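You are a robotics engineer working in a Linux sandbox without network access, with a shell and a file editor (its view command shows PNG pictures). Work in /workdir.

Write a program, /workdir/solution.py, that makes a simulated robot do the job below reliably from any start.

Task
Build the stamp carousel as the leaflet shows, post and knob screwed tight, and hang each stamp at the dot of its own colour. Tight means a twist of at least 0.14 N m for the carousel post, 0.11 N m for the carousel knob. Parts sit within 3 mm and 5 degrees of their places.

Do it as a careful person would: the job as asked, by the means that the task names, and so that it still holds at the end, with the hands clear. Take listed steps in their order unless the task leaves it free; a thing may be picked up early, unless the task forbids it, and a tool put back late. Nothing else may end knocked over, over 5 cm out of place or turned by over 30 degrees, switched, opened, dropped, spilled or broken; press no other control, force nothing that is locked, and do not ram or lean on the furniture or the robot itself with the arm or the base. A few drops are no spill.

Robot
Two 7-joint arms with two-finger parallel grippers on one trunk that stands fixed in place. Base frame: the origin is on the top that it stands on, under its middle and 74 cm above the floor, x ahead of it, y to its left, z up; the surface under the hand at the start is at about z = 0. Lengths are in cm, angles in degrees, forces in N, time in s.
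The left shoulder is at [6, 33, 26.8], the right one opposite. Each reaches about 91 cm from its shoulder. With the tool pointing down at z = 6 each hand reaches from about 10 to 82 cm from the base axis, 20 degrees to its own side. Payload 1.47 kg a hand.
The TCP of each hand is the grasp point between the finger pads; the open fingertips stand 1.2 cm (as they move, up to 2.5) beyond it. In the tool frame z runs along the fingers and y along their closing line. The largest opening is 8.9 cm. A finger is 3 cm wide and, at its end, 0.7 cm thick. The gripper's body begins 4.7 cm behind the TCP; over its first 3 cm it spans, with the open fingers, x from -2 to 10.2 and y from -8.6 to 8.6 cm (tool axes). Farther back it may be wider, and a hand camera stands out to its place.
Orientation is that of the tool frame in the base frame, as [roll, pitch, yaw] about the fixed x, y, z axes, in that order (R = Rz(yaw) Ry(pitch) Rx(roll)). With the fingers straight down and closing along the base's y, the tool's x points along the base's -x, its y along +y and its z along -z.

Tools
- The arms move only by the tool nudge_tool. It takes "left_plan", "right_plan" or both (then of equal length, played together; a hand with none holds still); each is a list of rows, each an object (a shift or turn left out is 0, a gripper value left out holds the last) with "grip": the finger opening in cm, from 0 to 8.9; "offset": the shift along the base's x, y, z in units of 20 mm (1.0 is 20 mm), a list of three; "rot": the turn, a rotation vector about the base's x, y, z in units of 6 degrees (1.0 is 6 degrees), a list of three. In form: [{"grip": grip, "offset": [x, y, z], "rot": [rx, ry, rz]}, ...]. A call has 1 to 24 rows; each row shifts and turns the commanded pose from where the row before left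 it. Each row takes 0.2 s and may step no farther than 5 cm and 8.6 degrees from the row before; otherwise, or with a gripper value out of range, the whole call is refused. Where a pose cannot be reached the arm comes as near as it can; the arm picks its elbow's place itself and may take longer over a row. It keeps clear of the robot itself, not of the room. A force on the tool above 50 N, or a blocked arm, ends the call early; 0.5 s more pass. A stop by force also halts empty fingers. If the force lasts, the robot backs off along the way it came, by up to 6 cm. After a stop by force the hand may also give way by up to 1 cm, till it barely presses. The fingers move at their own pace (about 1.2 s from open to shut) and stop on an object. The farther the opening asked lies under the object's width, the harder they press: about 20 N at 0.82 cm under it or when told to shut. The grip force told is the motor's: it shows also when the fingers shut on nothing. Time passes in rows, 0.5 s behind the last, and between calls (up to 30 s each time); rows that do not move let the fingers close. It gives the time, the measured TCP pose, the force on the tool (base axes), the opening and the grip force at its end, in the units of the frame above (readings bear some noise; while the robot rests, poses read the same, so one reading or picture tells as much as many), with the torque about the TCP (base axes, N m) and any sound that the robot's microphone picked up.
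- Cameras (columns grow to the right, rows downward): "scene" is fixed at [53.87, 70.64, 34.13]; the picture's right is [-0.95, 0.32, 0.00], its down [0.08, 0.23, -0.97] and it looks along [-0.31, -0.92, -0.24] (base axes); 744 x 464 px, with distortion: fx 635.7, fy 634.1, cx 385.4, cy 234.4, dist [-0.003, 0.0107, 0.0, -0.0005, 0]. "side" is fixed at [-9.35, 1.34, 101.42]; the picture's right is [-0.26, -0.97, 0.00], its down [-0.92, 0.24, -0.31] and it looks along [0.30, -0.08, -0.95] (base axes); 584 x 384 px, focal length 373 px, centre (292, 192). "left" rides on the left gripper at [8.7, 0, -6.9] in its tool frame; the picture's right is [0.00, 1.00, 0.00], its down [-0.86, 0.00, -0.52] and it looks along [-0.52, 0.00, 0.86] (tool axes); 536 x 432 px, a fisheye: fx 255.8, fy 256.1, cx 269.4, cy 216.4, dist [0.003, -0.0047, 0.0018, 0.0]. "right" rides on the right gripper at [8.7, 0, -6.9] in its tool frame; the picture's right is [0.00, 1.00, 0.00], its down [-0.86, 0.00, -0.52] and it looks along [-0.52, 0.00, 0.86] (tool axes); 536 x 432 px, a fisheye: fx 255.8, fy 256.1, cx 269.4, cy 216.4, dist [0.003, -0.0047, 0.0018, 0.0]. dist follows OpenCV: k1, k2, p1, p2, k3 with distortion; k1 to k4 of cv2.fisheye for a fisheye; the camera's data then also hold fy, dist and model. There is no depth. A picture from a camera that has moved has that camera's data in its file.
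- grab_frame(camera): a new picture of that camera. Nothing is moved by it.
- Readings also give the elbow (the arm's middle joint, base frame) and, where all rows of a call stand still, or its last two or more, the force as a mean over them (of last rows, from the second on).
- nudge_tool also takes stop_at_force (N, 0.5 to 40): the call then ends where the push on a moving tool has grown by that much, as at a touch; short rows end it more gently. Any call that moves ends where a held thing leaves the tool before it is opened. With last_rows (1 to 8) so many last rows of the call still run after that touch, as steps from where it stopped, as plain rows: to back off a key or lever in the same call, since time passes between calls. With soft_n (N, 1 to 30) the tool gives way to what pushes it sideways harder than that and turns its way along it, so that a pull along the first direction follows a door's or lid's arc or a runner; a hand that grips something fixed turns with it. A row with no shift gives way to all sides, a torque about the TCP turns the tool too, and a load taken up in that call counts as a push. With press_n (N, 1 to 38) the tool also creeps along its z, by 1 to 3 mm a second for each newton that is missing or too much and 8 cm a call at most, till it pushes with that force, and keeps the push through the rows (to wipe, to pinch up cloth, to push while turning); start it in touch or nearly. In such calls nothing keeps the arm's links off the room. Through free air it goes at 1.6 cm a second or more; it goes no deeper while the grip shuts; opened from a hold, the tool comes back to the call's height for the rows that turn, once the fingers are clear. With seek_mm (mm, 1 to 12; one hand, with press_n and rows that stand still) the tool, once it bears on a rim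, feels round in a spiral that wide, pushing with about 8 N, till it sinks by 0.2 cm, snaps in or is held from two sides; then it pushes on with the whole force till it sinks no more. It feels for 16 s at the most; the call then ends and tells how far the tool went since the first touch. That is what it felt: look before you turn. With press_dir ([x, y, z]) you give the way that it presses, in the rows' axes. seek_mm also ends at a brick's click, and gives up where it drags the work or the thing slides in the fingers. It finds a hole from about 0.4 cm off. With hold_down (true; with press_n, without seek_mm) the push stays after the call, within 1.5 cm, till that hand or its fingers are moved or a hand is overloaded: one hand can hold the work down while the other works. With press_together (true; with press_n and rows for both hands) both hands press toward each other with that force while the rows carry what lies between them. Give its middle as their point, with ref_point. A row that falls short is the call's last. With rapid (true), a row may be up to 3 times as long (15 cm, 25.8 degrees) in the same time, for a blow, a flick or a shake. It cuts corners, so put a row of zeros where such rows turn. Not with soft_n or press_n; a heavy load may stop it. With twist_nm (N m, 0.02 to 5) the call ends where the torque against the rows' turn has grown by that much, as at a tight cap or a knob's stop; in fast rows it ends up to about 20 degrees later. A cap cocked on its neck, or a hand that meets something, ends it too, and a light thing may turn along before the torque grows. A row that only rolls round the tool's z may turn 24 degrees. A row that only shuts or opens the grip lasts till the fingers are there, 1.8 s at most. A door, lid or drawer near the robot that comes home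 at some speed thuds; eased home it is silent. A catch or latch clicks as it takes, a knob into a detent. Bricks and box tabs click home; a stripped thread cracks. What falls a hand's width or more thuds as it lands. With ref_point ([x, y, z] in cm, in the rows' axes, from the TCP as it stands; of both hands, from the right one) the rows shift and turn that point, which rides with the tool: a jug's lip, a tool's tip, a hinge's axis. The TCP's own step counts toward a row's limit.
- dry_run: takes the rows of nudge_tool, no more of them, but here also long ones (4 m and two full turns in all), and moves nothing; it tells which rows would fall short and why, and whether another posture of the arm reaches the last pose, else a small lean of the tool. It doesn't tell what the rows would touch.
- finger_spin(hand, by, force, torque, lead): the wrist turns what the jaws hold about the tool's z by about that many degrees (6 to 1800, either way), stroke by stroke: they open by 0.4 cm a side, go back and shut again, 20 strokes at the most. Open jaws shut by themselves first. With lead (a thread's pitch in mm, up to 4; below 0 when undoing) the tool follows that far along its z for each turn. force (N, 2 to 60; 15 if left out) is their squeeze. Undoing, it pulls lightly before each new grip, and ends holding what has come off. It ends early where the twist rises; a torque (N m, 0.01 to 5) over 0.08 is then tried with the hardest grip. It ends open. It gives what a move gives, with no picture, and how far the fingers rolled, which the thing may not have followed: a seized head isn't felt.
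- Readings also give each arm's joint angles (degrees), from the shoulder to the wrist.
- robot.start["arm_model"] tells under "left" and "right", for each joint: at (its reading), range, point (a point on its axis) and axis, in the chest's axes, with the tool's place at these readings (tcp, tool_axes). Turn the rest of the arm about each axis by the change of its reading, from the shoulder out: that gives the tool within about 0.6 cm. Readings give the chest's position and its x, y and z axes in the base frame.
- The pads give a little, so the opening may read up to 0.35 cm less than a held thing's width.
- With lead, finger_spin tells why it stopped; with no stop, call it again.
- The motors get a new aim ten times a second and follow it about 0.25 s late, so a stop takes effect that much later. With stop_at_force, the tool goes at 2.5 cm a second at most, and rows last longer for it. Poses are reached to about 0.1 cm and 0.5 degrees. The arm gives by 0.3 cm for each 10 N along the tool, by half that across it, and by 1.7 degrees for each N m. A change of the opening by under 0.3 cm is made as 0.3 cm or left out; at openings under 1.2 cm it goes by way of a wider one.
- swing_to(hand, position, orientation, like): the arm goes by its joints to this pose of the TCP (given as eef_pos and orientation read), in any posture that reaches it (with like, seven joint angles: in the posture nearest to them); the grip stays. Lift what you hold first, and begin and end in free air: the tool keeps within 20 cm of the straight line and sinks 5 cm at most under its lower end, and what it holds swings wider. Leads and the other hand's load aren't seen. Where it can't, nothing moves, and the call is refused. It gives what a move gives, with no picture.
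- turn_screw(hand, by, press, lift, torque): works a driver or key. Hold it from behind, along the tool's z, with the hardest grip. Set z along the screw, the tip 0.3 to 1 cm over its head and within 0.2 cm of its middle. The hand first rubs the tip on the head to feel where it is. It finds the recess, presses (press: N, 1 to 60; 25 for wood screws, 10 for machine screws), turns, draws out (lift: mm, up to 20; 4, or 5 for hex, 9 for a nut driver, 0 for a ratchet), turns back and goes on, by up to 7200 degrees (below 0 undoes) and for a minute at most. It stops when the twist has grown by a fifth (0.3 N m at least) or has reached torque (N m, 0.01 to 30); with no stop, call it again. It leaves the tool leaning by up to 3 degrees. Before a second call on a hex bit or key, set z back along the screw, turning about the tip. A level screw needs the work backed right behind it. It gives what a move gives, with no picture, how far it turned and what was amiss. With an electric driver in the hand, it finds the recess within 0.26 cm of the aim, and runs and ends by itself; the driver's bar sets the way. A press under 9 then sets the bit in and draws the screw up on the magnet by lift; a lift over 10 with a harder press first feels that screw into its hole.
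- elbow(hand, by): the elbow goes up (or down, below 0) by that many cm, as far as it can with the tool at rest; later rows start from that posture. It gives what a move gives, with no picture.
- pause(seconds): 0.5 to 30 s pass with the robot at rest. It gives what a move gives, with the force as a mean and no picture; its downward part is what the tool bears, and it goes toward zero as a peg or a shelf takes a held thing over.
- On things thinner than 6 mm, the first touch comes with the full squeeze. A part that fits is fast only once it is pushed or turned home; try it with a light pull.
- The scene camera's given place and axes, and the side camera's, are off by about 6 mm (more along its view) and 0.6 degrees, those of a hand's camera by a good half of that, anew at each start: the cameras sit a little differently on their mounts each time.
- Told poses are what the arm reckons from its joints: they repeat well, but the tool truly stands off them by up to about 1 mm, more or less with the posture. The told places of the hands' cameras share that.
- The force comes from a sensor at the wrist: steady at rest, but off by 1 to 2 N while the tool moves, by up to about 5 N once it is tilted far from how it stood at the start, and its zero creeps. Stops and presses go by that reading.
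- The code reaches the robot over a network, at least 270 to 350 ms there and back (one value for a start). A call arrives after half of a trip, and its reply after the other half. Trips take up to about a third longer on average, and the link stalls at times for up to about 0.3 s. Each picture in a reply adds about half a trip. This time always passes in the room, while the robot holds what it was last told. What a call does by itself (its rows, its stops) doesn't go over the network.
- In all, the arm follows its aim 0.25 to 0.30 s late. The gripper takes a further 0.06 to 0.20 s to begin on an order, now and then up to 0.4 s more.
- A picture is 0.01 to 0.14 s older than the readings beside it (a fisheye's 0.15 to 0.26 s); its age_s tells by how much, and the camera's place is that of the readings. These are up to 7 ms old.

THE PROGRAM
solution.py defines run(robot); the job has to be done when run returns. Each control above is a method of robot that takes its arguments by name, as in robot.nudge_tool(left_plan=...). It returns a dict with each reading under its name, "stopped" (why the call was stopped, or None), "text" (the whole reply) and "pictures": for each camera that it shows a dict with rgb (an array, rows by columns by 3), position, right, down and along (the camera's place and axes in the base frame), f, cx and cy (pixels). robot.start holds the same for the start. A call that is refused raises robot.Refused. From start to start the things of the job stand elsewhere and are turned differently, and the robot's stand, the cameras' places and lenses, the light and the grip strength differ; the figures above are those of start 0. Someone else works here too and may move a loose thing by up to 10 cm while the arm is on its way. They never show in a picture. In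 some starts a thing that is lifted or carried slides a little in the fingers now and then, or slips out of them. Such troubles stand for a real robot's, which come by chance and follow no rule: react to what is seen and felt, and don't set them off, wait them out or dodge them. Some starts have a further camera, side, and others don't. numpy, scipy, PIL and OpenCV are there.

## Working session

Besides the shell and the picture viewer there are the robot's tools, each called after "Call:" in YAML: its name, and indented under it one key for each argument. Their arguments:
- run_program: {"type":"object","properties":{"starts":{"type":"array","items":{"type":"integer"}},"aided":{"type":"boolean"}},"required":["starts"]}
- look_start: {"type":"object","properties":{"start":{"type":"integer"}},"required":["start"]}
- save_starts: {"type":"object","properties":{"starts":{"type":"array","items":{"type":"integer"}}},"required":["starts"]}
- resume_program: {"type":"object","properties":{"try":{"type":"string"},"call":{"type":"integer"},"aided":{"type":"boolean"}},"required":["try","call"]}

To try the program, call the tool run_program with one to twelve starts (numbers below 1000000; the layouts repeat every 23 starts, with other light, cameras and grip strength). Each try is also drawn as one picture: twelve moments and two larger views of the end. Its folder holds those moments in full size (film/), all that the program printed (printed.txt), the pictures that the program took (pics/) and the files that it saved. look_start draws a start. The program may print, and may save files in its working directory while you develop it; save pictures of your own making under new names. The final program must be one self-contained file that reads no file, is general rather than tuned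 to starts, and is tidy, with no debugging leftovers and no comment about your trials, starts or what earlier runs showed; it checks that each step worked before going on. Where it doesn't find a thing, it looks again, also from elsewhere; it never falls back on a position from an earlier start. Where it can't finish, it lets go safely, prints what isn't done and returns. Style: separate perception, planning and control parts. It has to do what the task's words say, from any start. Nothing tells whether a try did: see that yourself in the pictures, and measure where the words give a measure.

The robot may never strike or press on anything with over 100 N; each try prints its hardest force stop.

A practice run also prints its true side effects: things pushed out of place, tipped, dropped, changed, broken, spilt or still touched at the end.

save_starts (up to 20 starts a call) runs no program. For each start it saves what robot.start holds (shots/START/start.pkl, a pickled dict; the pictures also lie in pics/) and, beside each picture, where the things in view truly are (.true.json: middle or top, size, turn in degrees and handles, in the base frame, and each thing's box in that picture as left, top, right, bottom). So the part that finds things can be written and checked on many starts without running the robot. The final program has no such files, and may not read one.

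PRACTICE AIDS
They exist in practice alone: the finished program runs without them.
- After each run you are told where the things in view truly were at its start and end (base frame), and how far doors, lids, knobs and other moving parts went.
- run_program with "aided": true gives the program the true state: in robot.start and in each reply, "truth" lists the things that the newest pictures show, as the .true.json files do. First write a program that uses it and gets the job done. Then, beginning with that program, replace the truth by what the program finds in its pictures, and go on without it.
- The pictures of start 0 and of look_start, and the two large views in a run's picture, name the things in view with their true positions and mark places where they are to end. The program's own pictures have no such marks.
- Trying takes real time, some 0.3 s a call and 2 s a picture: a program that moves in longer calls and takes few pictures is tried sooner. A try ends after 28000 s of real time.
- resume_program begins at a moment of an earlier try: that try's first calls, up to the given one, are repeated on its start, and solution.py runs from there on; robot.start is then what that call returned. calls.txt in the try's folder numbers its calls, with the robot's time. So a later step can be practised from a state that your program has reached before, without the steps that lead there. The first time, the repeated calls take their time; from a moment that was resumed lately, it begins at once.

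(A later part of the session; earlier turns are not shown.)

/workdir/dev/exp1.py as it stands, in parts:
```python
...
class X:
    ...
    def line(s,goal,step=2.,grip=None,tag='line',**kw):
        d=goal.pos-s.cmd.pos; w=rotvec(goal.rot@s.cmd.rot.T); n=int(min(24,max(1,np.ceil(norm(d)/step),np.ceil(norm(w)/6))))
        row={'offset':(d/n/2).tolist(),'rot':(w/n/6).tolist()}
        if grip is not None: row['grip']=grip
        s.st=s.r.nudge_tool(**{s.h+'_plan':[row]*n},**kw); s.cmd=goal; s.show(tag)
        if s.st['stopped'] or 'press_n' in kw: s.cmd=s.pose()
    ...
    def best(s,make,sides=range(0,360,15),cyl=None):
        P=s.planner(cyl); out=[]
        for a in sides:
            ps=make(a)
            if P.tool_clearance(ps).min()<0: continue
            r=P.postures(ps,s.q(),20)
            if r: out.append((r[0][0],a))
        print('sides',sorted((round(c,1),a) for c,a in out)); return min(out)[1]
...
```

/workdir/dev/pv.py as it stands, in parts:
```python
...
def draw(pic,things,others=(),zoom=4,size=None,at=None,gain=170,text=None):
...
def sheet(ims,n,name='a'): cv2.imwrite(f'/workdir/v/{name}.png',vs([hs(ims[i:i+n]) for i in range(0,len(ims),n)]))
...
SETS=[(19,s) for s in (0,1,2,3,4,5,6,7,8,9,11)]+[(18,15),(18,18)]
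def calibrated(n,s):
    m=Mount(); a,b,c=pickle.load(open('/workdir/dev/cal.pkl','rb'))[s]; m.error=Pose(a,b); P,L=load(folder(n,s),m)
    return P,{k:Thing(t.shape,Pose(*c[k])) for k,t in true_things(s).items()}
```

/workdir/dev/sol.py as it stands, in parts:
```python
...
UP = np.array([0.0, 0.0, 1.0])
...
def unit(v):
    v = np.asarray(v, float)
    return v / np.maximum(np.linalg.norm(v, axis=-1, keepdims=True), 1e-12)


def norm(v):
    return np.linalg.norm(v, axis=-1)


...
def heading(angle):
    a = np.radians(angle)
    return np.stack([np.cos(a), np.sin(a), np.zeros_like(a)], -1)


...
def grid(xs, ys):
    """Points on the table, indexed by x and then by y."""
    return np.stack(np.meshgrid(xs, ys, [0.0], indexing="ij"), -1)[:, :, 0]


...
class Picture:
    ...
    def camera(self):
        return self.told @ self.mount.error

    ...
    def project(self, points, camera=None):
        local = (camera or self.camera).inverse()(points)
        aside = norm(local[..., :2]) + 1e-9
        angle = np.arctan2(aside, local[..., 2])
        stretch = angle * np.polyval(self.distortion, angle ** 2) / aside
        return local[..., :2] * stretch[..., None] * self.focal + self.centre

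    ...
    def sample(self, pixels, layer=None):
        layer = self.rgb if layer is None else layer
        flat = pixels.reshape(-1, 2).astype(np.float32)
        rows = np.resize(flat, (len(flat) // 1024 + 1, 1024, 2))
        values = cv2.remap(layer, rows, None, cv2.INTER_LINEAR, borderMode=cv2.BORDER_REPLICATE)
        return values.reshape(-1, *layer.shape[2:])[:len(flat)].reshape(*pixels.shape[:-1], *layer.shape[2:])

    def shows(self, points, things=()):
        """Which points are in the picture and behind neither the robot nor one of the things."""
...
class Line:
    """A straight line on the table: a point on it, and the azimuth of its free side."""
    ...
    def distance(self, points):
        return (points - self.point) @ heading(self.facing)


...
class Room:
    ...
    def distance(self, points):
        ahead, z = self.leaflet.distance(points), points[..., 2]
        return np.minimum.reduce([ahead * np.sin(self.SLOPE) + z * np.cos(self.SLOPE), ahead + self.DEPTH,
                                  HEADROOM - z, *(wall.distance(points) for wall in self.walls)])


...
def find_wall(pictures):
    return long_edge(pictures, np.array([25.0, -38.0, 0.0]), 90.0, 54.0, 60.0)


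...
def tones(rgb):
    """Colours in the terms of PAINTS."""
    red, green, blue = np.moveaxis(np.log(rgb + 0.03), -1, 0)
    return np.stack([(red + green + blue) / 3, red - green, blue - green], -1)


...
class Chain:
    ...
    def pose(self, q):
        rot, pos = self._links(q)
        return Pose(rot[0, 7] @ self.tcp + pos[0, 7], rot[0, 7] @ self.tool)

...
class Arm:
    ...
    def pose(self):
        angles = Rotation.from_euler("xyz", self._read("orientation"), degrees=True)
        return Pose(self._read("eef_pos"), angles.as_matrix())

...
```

```bash
cd /workdir && sed -n 1,200p dev/exp1.py | cut -c1-220 | tail -60
```

```text
        for c,q in P[:5]:
            w=s.planner().way(s.q(),q)
            if w: break
        for q in w: s.swing(q)
    def line(s,goal,step=2.,grip=None,tag='line',**kw):
        d=goal.pos-s.cmd.pos; w=rotvec(goal.rot@s.cmd.rot.T); n=int(min(24,max(1,np.ceil(norm(d)/step),np.ceil(norm(w)/6))))
        row={'offset':(d/n/2).tolist(),'rot':(w/n/6).tolist()}
        if grip is not None: row['grip']=grip
        s.st=s.r.nudge_tool(**{s.h+'_plan':[row]*n},**kw); s.cmd=goal; s.show(tag)
        if s.st['stopped'] or 'press_n' in kw: s.cmd=s.pose()
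    def fine(s,goal,n=2):
        for _ in range(n):
            e=s.pose(); s.line(Pose(s.cmd.pos+goal.pos-e.pos,goal.rot@e.rot.T@s.cmd.rot),tag='fine'); e=s.pose(); print('    left',(e.pos-goal.pos).round(2),rotvec(e.rot@goal.rot.T).round(1))
    def grip(s,g): s.st=s.r.nudge_tool(**{s.h+'_plan':[{'grip':g}]}); s.show('grip')
    def pause(s,t=.5): s.st=s.r.pause(seconds=t); s.show('pause')
    def shot(s,tag,cams=None):
        s.log.append((tag,s.st,[s.r.grab_frame(camera=c)['pictures'][c] for c in (cams or [s.h])])); pickle.dump(s.log,open('log.pkl','wb'))
    def view(s,pt,d,side,lean):
        R=tool_rotation(side,lean); return Pose(np.array(pt)-R@np.array([-.515,0,.857])*d-R@CAMERA_AT,R)
    def call(s,name,**kw):
        s.st=getattr(s.r,name)(**kw); s.show(name); s.cmd=s.pose()
    def twist(s,deg,n,about=None,**kw):
        for i in range(n):
            s.st=s.r.nudge_tool(**{s.h+'_plan':[{'rot':[0,0,deg/12]}]*2},**kw); t=s.st; h=s.h
            print('  tw %.1f'%s.pose().yaw,t[h+'_eef_pos'],'F',t[h+'_contact_force'],'M',t[h+'_moment'],t[h+'_finger_gap'],t[h+'_finger_force'],t['stopped'] or '')
        s.cmd=s.pose()
    def best(s,make,sides=range(0,360,15),cyl=None):
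        P=s.planner(cyl); out=[]
        for a in sides:
            ps=make(a)
            if P.tool_clearance(ps).min()<0: continue
            r=P.postures(ps,s.q(),20)
            if r: out.append((r[0][0],a))
        print('sides',sorted((round(c,1),a) for c,a in out)); return min(out)[1]
STAMPS={'black':(30,7.7,59),'yellow':(15.8,18.9,-64),'blue':(35.1,-25.2,-2),'orange':(21.8,1.6,-119),'white':(20,-36.1,-61),'green':(41,-28.3,-12),'purple':(21.3,-21.3,-135),'red':(29.3,16.4,70),'pink':(27,-35.1,7),'teal
SC=[(a,b,0,6.7,1.2) for a,b,_ in STAMPS.values()]+[(50,-21.6,0,6.2,1.1)]
def tr(x,cam='side'):
    r=x.r.grab_frame(camera=cam); x.T=getattr(x,'T',{}); x.T.update({t['name']:t for t in r['truth']}); return x.T
def hang(x,name,disc,k,seat,top,extra):
    T=tr(x); s=T[name+' knob stamp']; D=T[disc]; az=D['yaw']+k; c=np.array(D['centre']); c[2]-=1.1
    others=[(*t['centre'][:2],*t['foot_top_z'],1.2) for n,t in T.items() if ('stamp' in n or 'spacer' in n) and name not in n]
    x.cyl=others+extra+[(*s['centre'][:2],0,top,1.1)]
    print('==',name,s['centre'],s['yaw'],'disc',D['centre'],D['yaw'],D['tilt'])
    g=Pose(np.array([*s['centre'][:2],top+.7]),tool_rotation(s['yaw']-90))
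    x.load=np.zeros((0,4)); x.grip(4)
    if not x.planner([]).postures([g.shifted(UP*6),g],x.q()): print('NO PICK'); return
    x.goto(g.shifted(UP*6),g); x.shot(name+' pre'); x.line(g,step=1,stop_at_force=5); x.grip(0); x.shot(name+' held')
    x.line(g.shifted(UP*8)); x.cyl=others+extra
    x.load=np.array([(0,0,2,1.2),(0,0,4,.6),(0,1,top,1.4),(0,-1,top,1.4)])
    z=c[2]+.25+2.1+.7; R=tool_rotation(az)
    P=lambda r,dz: Pose(np.array([c[0],c[1],z+dz])+heading(az)*r,R)
    if not x.planner([]).postures([P(seat+4,1),P(seat,1)],x.q()):
        print('NO PLACE'); x.line(g,step=1); x.grip(4); x.line(g.shifted(UP*6)); return
    x.goto(P(seat+4,1),P(seat,1),P(seat,0)); x.shot(name+' before')
    x.line(P(seat,1),step=.4,stop_at_force=3); x.shot(name+' in')
    x.line(P(seat,-.3),step=.1,stop_at_force=1.5); x.grip(3.6); x.load=np.zeros((0,4))
    x.line(P(seat+1,5),step=1); x.shot(name+' hung')
    T=tr(x,'scene'); s=T[name+' knob stamp']; D=T[disc]; d=np.array(s['centre'])-D['centre']
    print('   RESULT r %.2f az %.1f z %.1f yaw %.0f tilt'%(norm(d[:2]),wrap(azimuth(d)-D['yaw']-k),s['foot_top_z'][0],wrap(s['yaw']-90-D['yaw']-k)),s['tilt'],'disc',D['centre'],D['yaw'],D['tilt'])
def rep(x): print('REP',{n:(t['centre'],t['yaw'],t['tilt']) for n,t in tr(x,'scene').items() if t['centre'][2]>5})
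```

```bash
cd /workdir && cat > /tmp/l.py <<'E'
from pv import *
ims=[]
for n,s in [(19,0),(19,4),(18,15)]:
    P,T=calibrated(n,s)
    for c in ['blue','white','black','yellow','teal','brown']:
        t=T[c]
        for side in (1,-1):
            nrm=side*t.pose.rot[:,0]; ctr=t.pose((0,0,.7))
            p=max(P,key=lambda p: p.shows(ctr[None]+nrm,[t])[0]*(unit(p.camera.pos-ctr)@nrm)/norm(p.camera.pos-ctr))
            ims.append(draw(p,[],size=44,zoom=3,at=ctr+UP,text='%s%+d'%(c[:3],side)))
sheet(ims,12)
E
cd dev && PYTHONPATH=. python3 /tmp/l.py; ls ../runs/012_start0/pics | head -30 | tr '\n' ' '
```

```text
109_right.json 109_right.png 112_scene.json 112_scene.png 113_side.json 113_side.png 117_right.json 117_right.png 120_right.json 120_right.png 125_right.json 125_right.png 127_right.json 127_right.png 132_right.json 132_right.png 133_scene.json 133_scene.png 134_side.json 134_side.png 138_right.json 138_right.png 141_right.json 141_right.png 146_right.json 146_right.png 148_right.json 148_right.png 152_right.json 152_right.png Traceback (most recent call last):
  File "/tmp/l.py", line 1, in <module>
    from pv import *
  File "/workdir/dev/pv.py", line 3, in <module>
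    from cam import hs,vs,truth,start
  File "/workdir/dev/cam.py", line 1, in <module>
    import numpy as np,cv2,json,pickle,glob
ModuleNotFoundError: No module named 'cv2'
```

View /workdir/v/a.png

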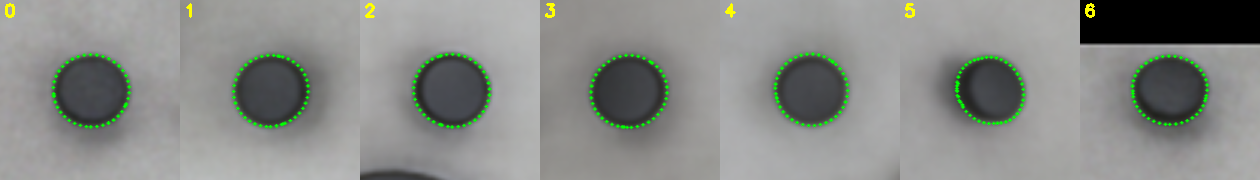

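```bash
cd /workdir/dev && cp /tmp/l.py t.py && python3 t.py && python3 - <<'E'
import cv2,numpy as np
a=cv2.imread('/workdir/v/a.png')
b=np.hstack([cv2.imread(f'/workdir/runs/012_start0/pics/{n}_right.png')[30:330,70:466] for n in (117,120,125,132)])
cv2.imwrite('/workdir/v/a.png',np.vstack([a,np.clip(b*1.3,0,255).astype(np.uint8)]))
E
```

```text
(no output)
```

View /workdir/v/a.png

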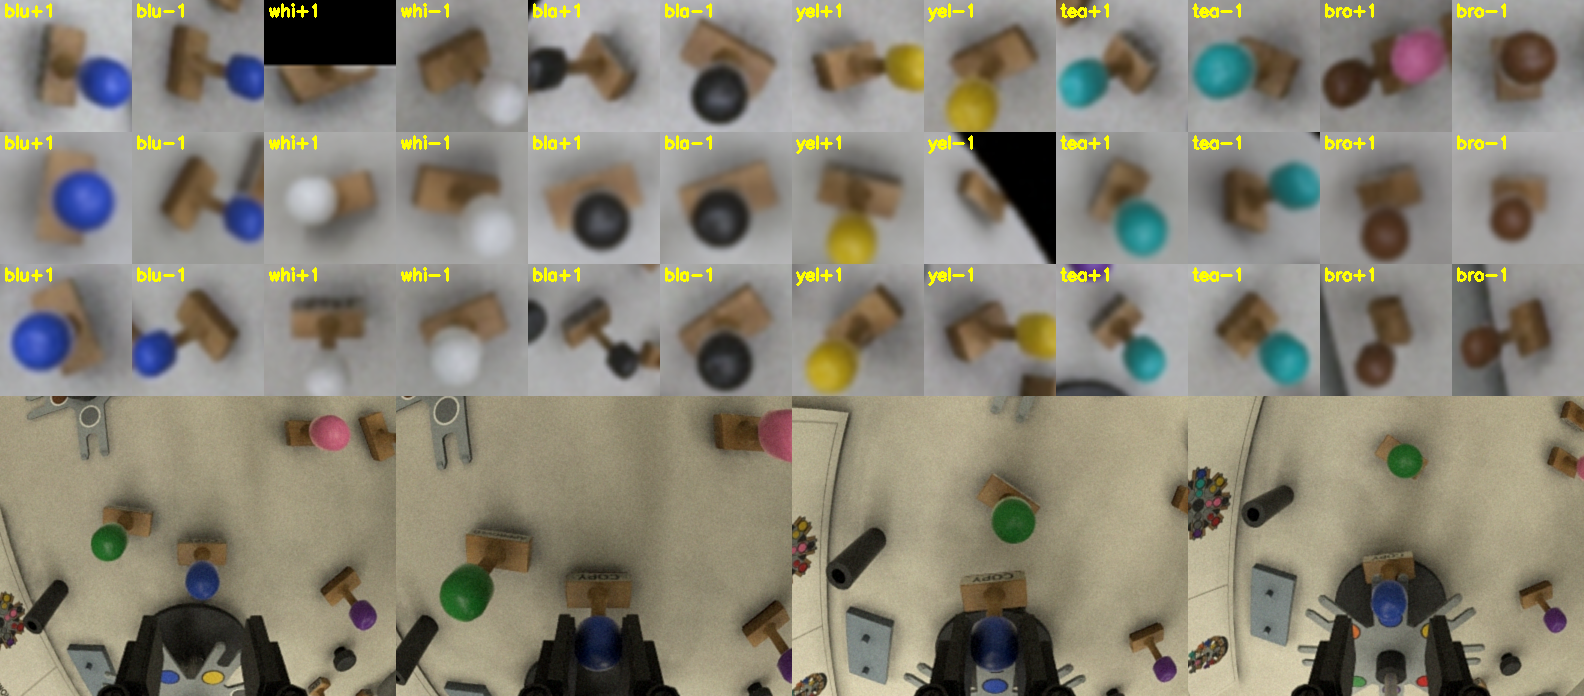

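```bash
cd /workdir/dev && cat > t.py <<'E'
from pv import *
rows=[]
for n,s in SETS:
    P,T=calibrated(n,s); L=list(T.values())
    for c,t in T.items():
        if not isinstance(t.shape,Stamp): continue
        for side in (1,-1):
            ys=np.linspace(-1,1,7)*(t.shape.length/2-.6)
            face=t.pose([(side*.98,y,z) for y in ys for z in (.55,.72,.9)]); top=t.pose([(side*x,y,1.33) for y in ys for x in (.1,.35,.6)])
            for p in P:
                if (p.camera.pos-face.mean(0))@t.pose.rot[:,0]*side<0: continue
                a,b,d=p.project(t.pose([(side*.95,0,.15),(side*.95,0,1.3),(side*.95,1,.15)])); u=unit(d-a); h=abs((b-a)[0]*u[1]-(b-a)[1]*u[0])
                seen=p.shows(face,L); st=p.shows(top,L)
                if seen.mean()<.5 or st.sum()<4: continue
                f=tones(p.sample(p.project(face[seen]))).mean(0); g=np.median(tones(p.sample(p.project(top[st]))),0)
                rows.append((side,h,f[1]-f[2],g[1]-g[2],f[0]-g[0]))
R=np.array(rows)
for lo,hi in ((1,2),(2,2.5),(2.5,3),(3,3.5),(3.5,4),(4,9)):
    for side in (1,-1):
        r=R[(R[:,0]==side)&(R[:,1]>=lo)&(R[:,1]<hi)]
        print(lo,hi,side,len(r),'ratio',np.percentile(r[:,2]/r[:,3],[0,2,50,98,100]),'abs',np.percentile(r[:,2],[0,50,100]),'L',np.percentile(r[:,4],[2,50,98]))
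E
python3 t.py
```

```text
1 2 1 117 ratio [0.14 0.2  0.33 0.51 4.  ] abs [-0.22  0.18  0.24] L [-0.06  0.14  0.37]
1 2 -1 158 ratio [0.32 0.35 0.5  0.77 0.9 ] abs [0.21 0.28 0.39] L [-0.26  0.    0.24]
2 2.5 1 48 ratio [0.19 0.2  0.29 0.38 0.39] abs [0.11 0.16 0.22] L [-0.07  0.12  0.28]
2 2.5 -1 74 ratio [0.36 0.41 0.55 0.77 0.81] abs [0.22 0.32 0.42] L [-0.28 -0.06  0.16]
2.5 3 1 49 ratio [0.17 0.18 0.26 0.38 0.42] abs [0.09 0.16 0.28] L [-0.17  0.08  0.26]
2.5 3 -1 65 ratio [0.43 0.48 0.65 0.79 0.88] abs [0.26 0.38 0.5 ] L [-0.34 -0.12  0.07]
3 3.5 1 45 ratio [-0.09  0.12  0.27  0.39  0.49] abs [-0.05  0.14  0.23] L [-0.26 -0.02  0.25]
3 3.5 -1 75 ratio [-0.2   0.34  0.71  0.93  1.16] abs [-0.12  0.44  0.65] L [-0.46 -0.19 -0.03]
3.5 4 1 46 ratio [0.16 0.18 0.29 0.4  0.49] abs [0.11 0.16 0.23] L [-0.34 -0.13  0.12]
3.5 4 -1 57 ratio [0.44 0.59 0.86 1.24 1.57] abs [0.26 0.53 0.73] L [-0.53 -0.28 -0.08]
4 9 1 77 ratio [0.15 0.18 0.26 0.39 0.47] abs [0.1  0.15 0.23] L [-0.39 -0.13  0.09]
4 9 -1 93 ratio [0.45 0.58 0.98 1.31 1.37] abs [0.26 0.6  0.75] L [-0.67 -0.38 -0.16]
```

```bash
cd /workdir/dev && cat > t.py <<'E'
from pv import *
def agreement(P,line,seen=None):
    up=-heading(line.facing)*np.cos(np.radians(60))+UP*np.sin(np.radians(60))
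    u,v,_=np.moveaxis(grid(np.arange(-18,18,.5),np.arange(3,22,.5)),-1,0)
    pts=line.point+u[...,None]*heading(line.facing+90)+v[...,None]*up
    seen=np.array([p.shows(pts) for p in P]) if seen is None else seen
    g=np.array([p.sample(p.project(pts)).mean(-1) for p in P]); g=(ndimage.gaussian_filter(g,(0,.8,.8))-ndimage.gaussian_filter(g,(0,3,3))).clip(-.1,.1)*seen
    return ((g.sum(0)**2-(g**2).sum(0)).sum()/((seen.sum(0)-1)*(g**2).sum(0)).sum()),seen
for n,s in SETS:
    P,T=calibrated(n,s); w=find_wall(P); t0=time.time(); best=[]
    for x in np.arange(20,42,.5):
        seen=None
        for a in range(-6,7,2):
            L=Line(w.point+heading(w.facing)*36+heading(w.facing-90)*x,w.facing+90+a); sc,seen=agreement(P,L,seen); best.append((sc,x,a,L))
    best.sort(key=lambda b:-b[0]); b=best[0]
    print(s,'wall',w.point[:2],w.facing,'best %.2f x %.1f a %d'%b[:3],b[3].point[:2],'second %.2f'%max(c[0] for c in best if abs(c[1]-b[1])>3),'%.1fs'%(time.time()-t0), 'near %.1f'%min(b[3].distance(t.pose.pos) for t in T.values()))
E
python3 t.py
```

```text
0 wall [ 25. -52.] 91.5 best 0.85 x 30.0 a -2 [ 54.05 -15.23] second 0.38 2.1s near 4.1
1 wall [ 25.  -45.5] 94.5 best 0.92 x 32.0 a 0 [54.08 -7.1 ] second 0.56 2.1s near 10.2
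2 wall [ 25.   -46.75] 90.0 best 0.86 x 25.5 a 0 [ 50.5  -10.75] second 0.47 2.1s near 10.1
3 wall [ 25.   -64.25] 89.5 best 0.82 x 28.0 a 0 [ 53.31 -28.5 ] second 0.41 2.1s near 8.0
4 wall [ 25.  -65.5] 97.0 best 0.85 x 33.5 a 2 [ 53.86 -25.69] second 0.46 2.0s near 11.0
5 wall [ 25.  -50.5] 89.5 best 0.81 x 27.5 a 2 [ 52.81 -14.74] second 0.46 2.0s near 7.3
6 wall [ 25.   -46.75] 96.5 best 0.86 x 31.0 a 0 [51.73 -7.47] second 0.42 2.0s near 10.4
7 wall [ 25. -65.] 86.0 best 0.87 x 23.5 a -2 [ 50.95 -30.73] second 0.46 2.0s near 9.5
8 wall [ 25. -54.] 93.5 best 0.85 x 29.0 a -2 [ 51.75 -16.3 ] second 0.33 1.9s near 9.2
9 wall [ 25.  -52.5] 92.0 best 0.84 x 27.5 a 0 [ 51.23 -15.56] second 0.47 2.1s near 9.6
11 wall [ 25.   -75.75] 94.5 best 0.83 x 32.0 a -2 [ 54.08 -37.35] second 0.47 2.1s near 9.9
15 wall [ 25.  -89.5] 90.5 best 0.87 x 25.5 a 0 [ 50.18 -53.28] second 0.42 2.1s near 9.7
18 wall [ 25.   -44.75] 94.5 best 0.82 x 29.0 a 2 [51.09 -6.59] second 0.45 2.1s near 4.5
```

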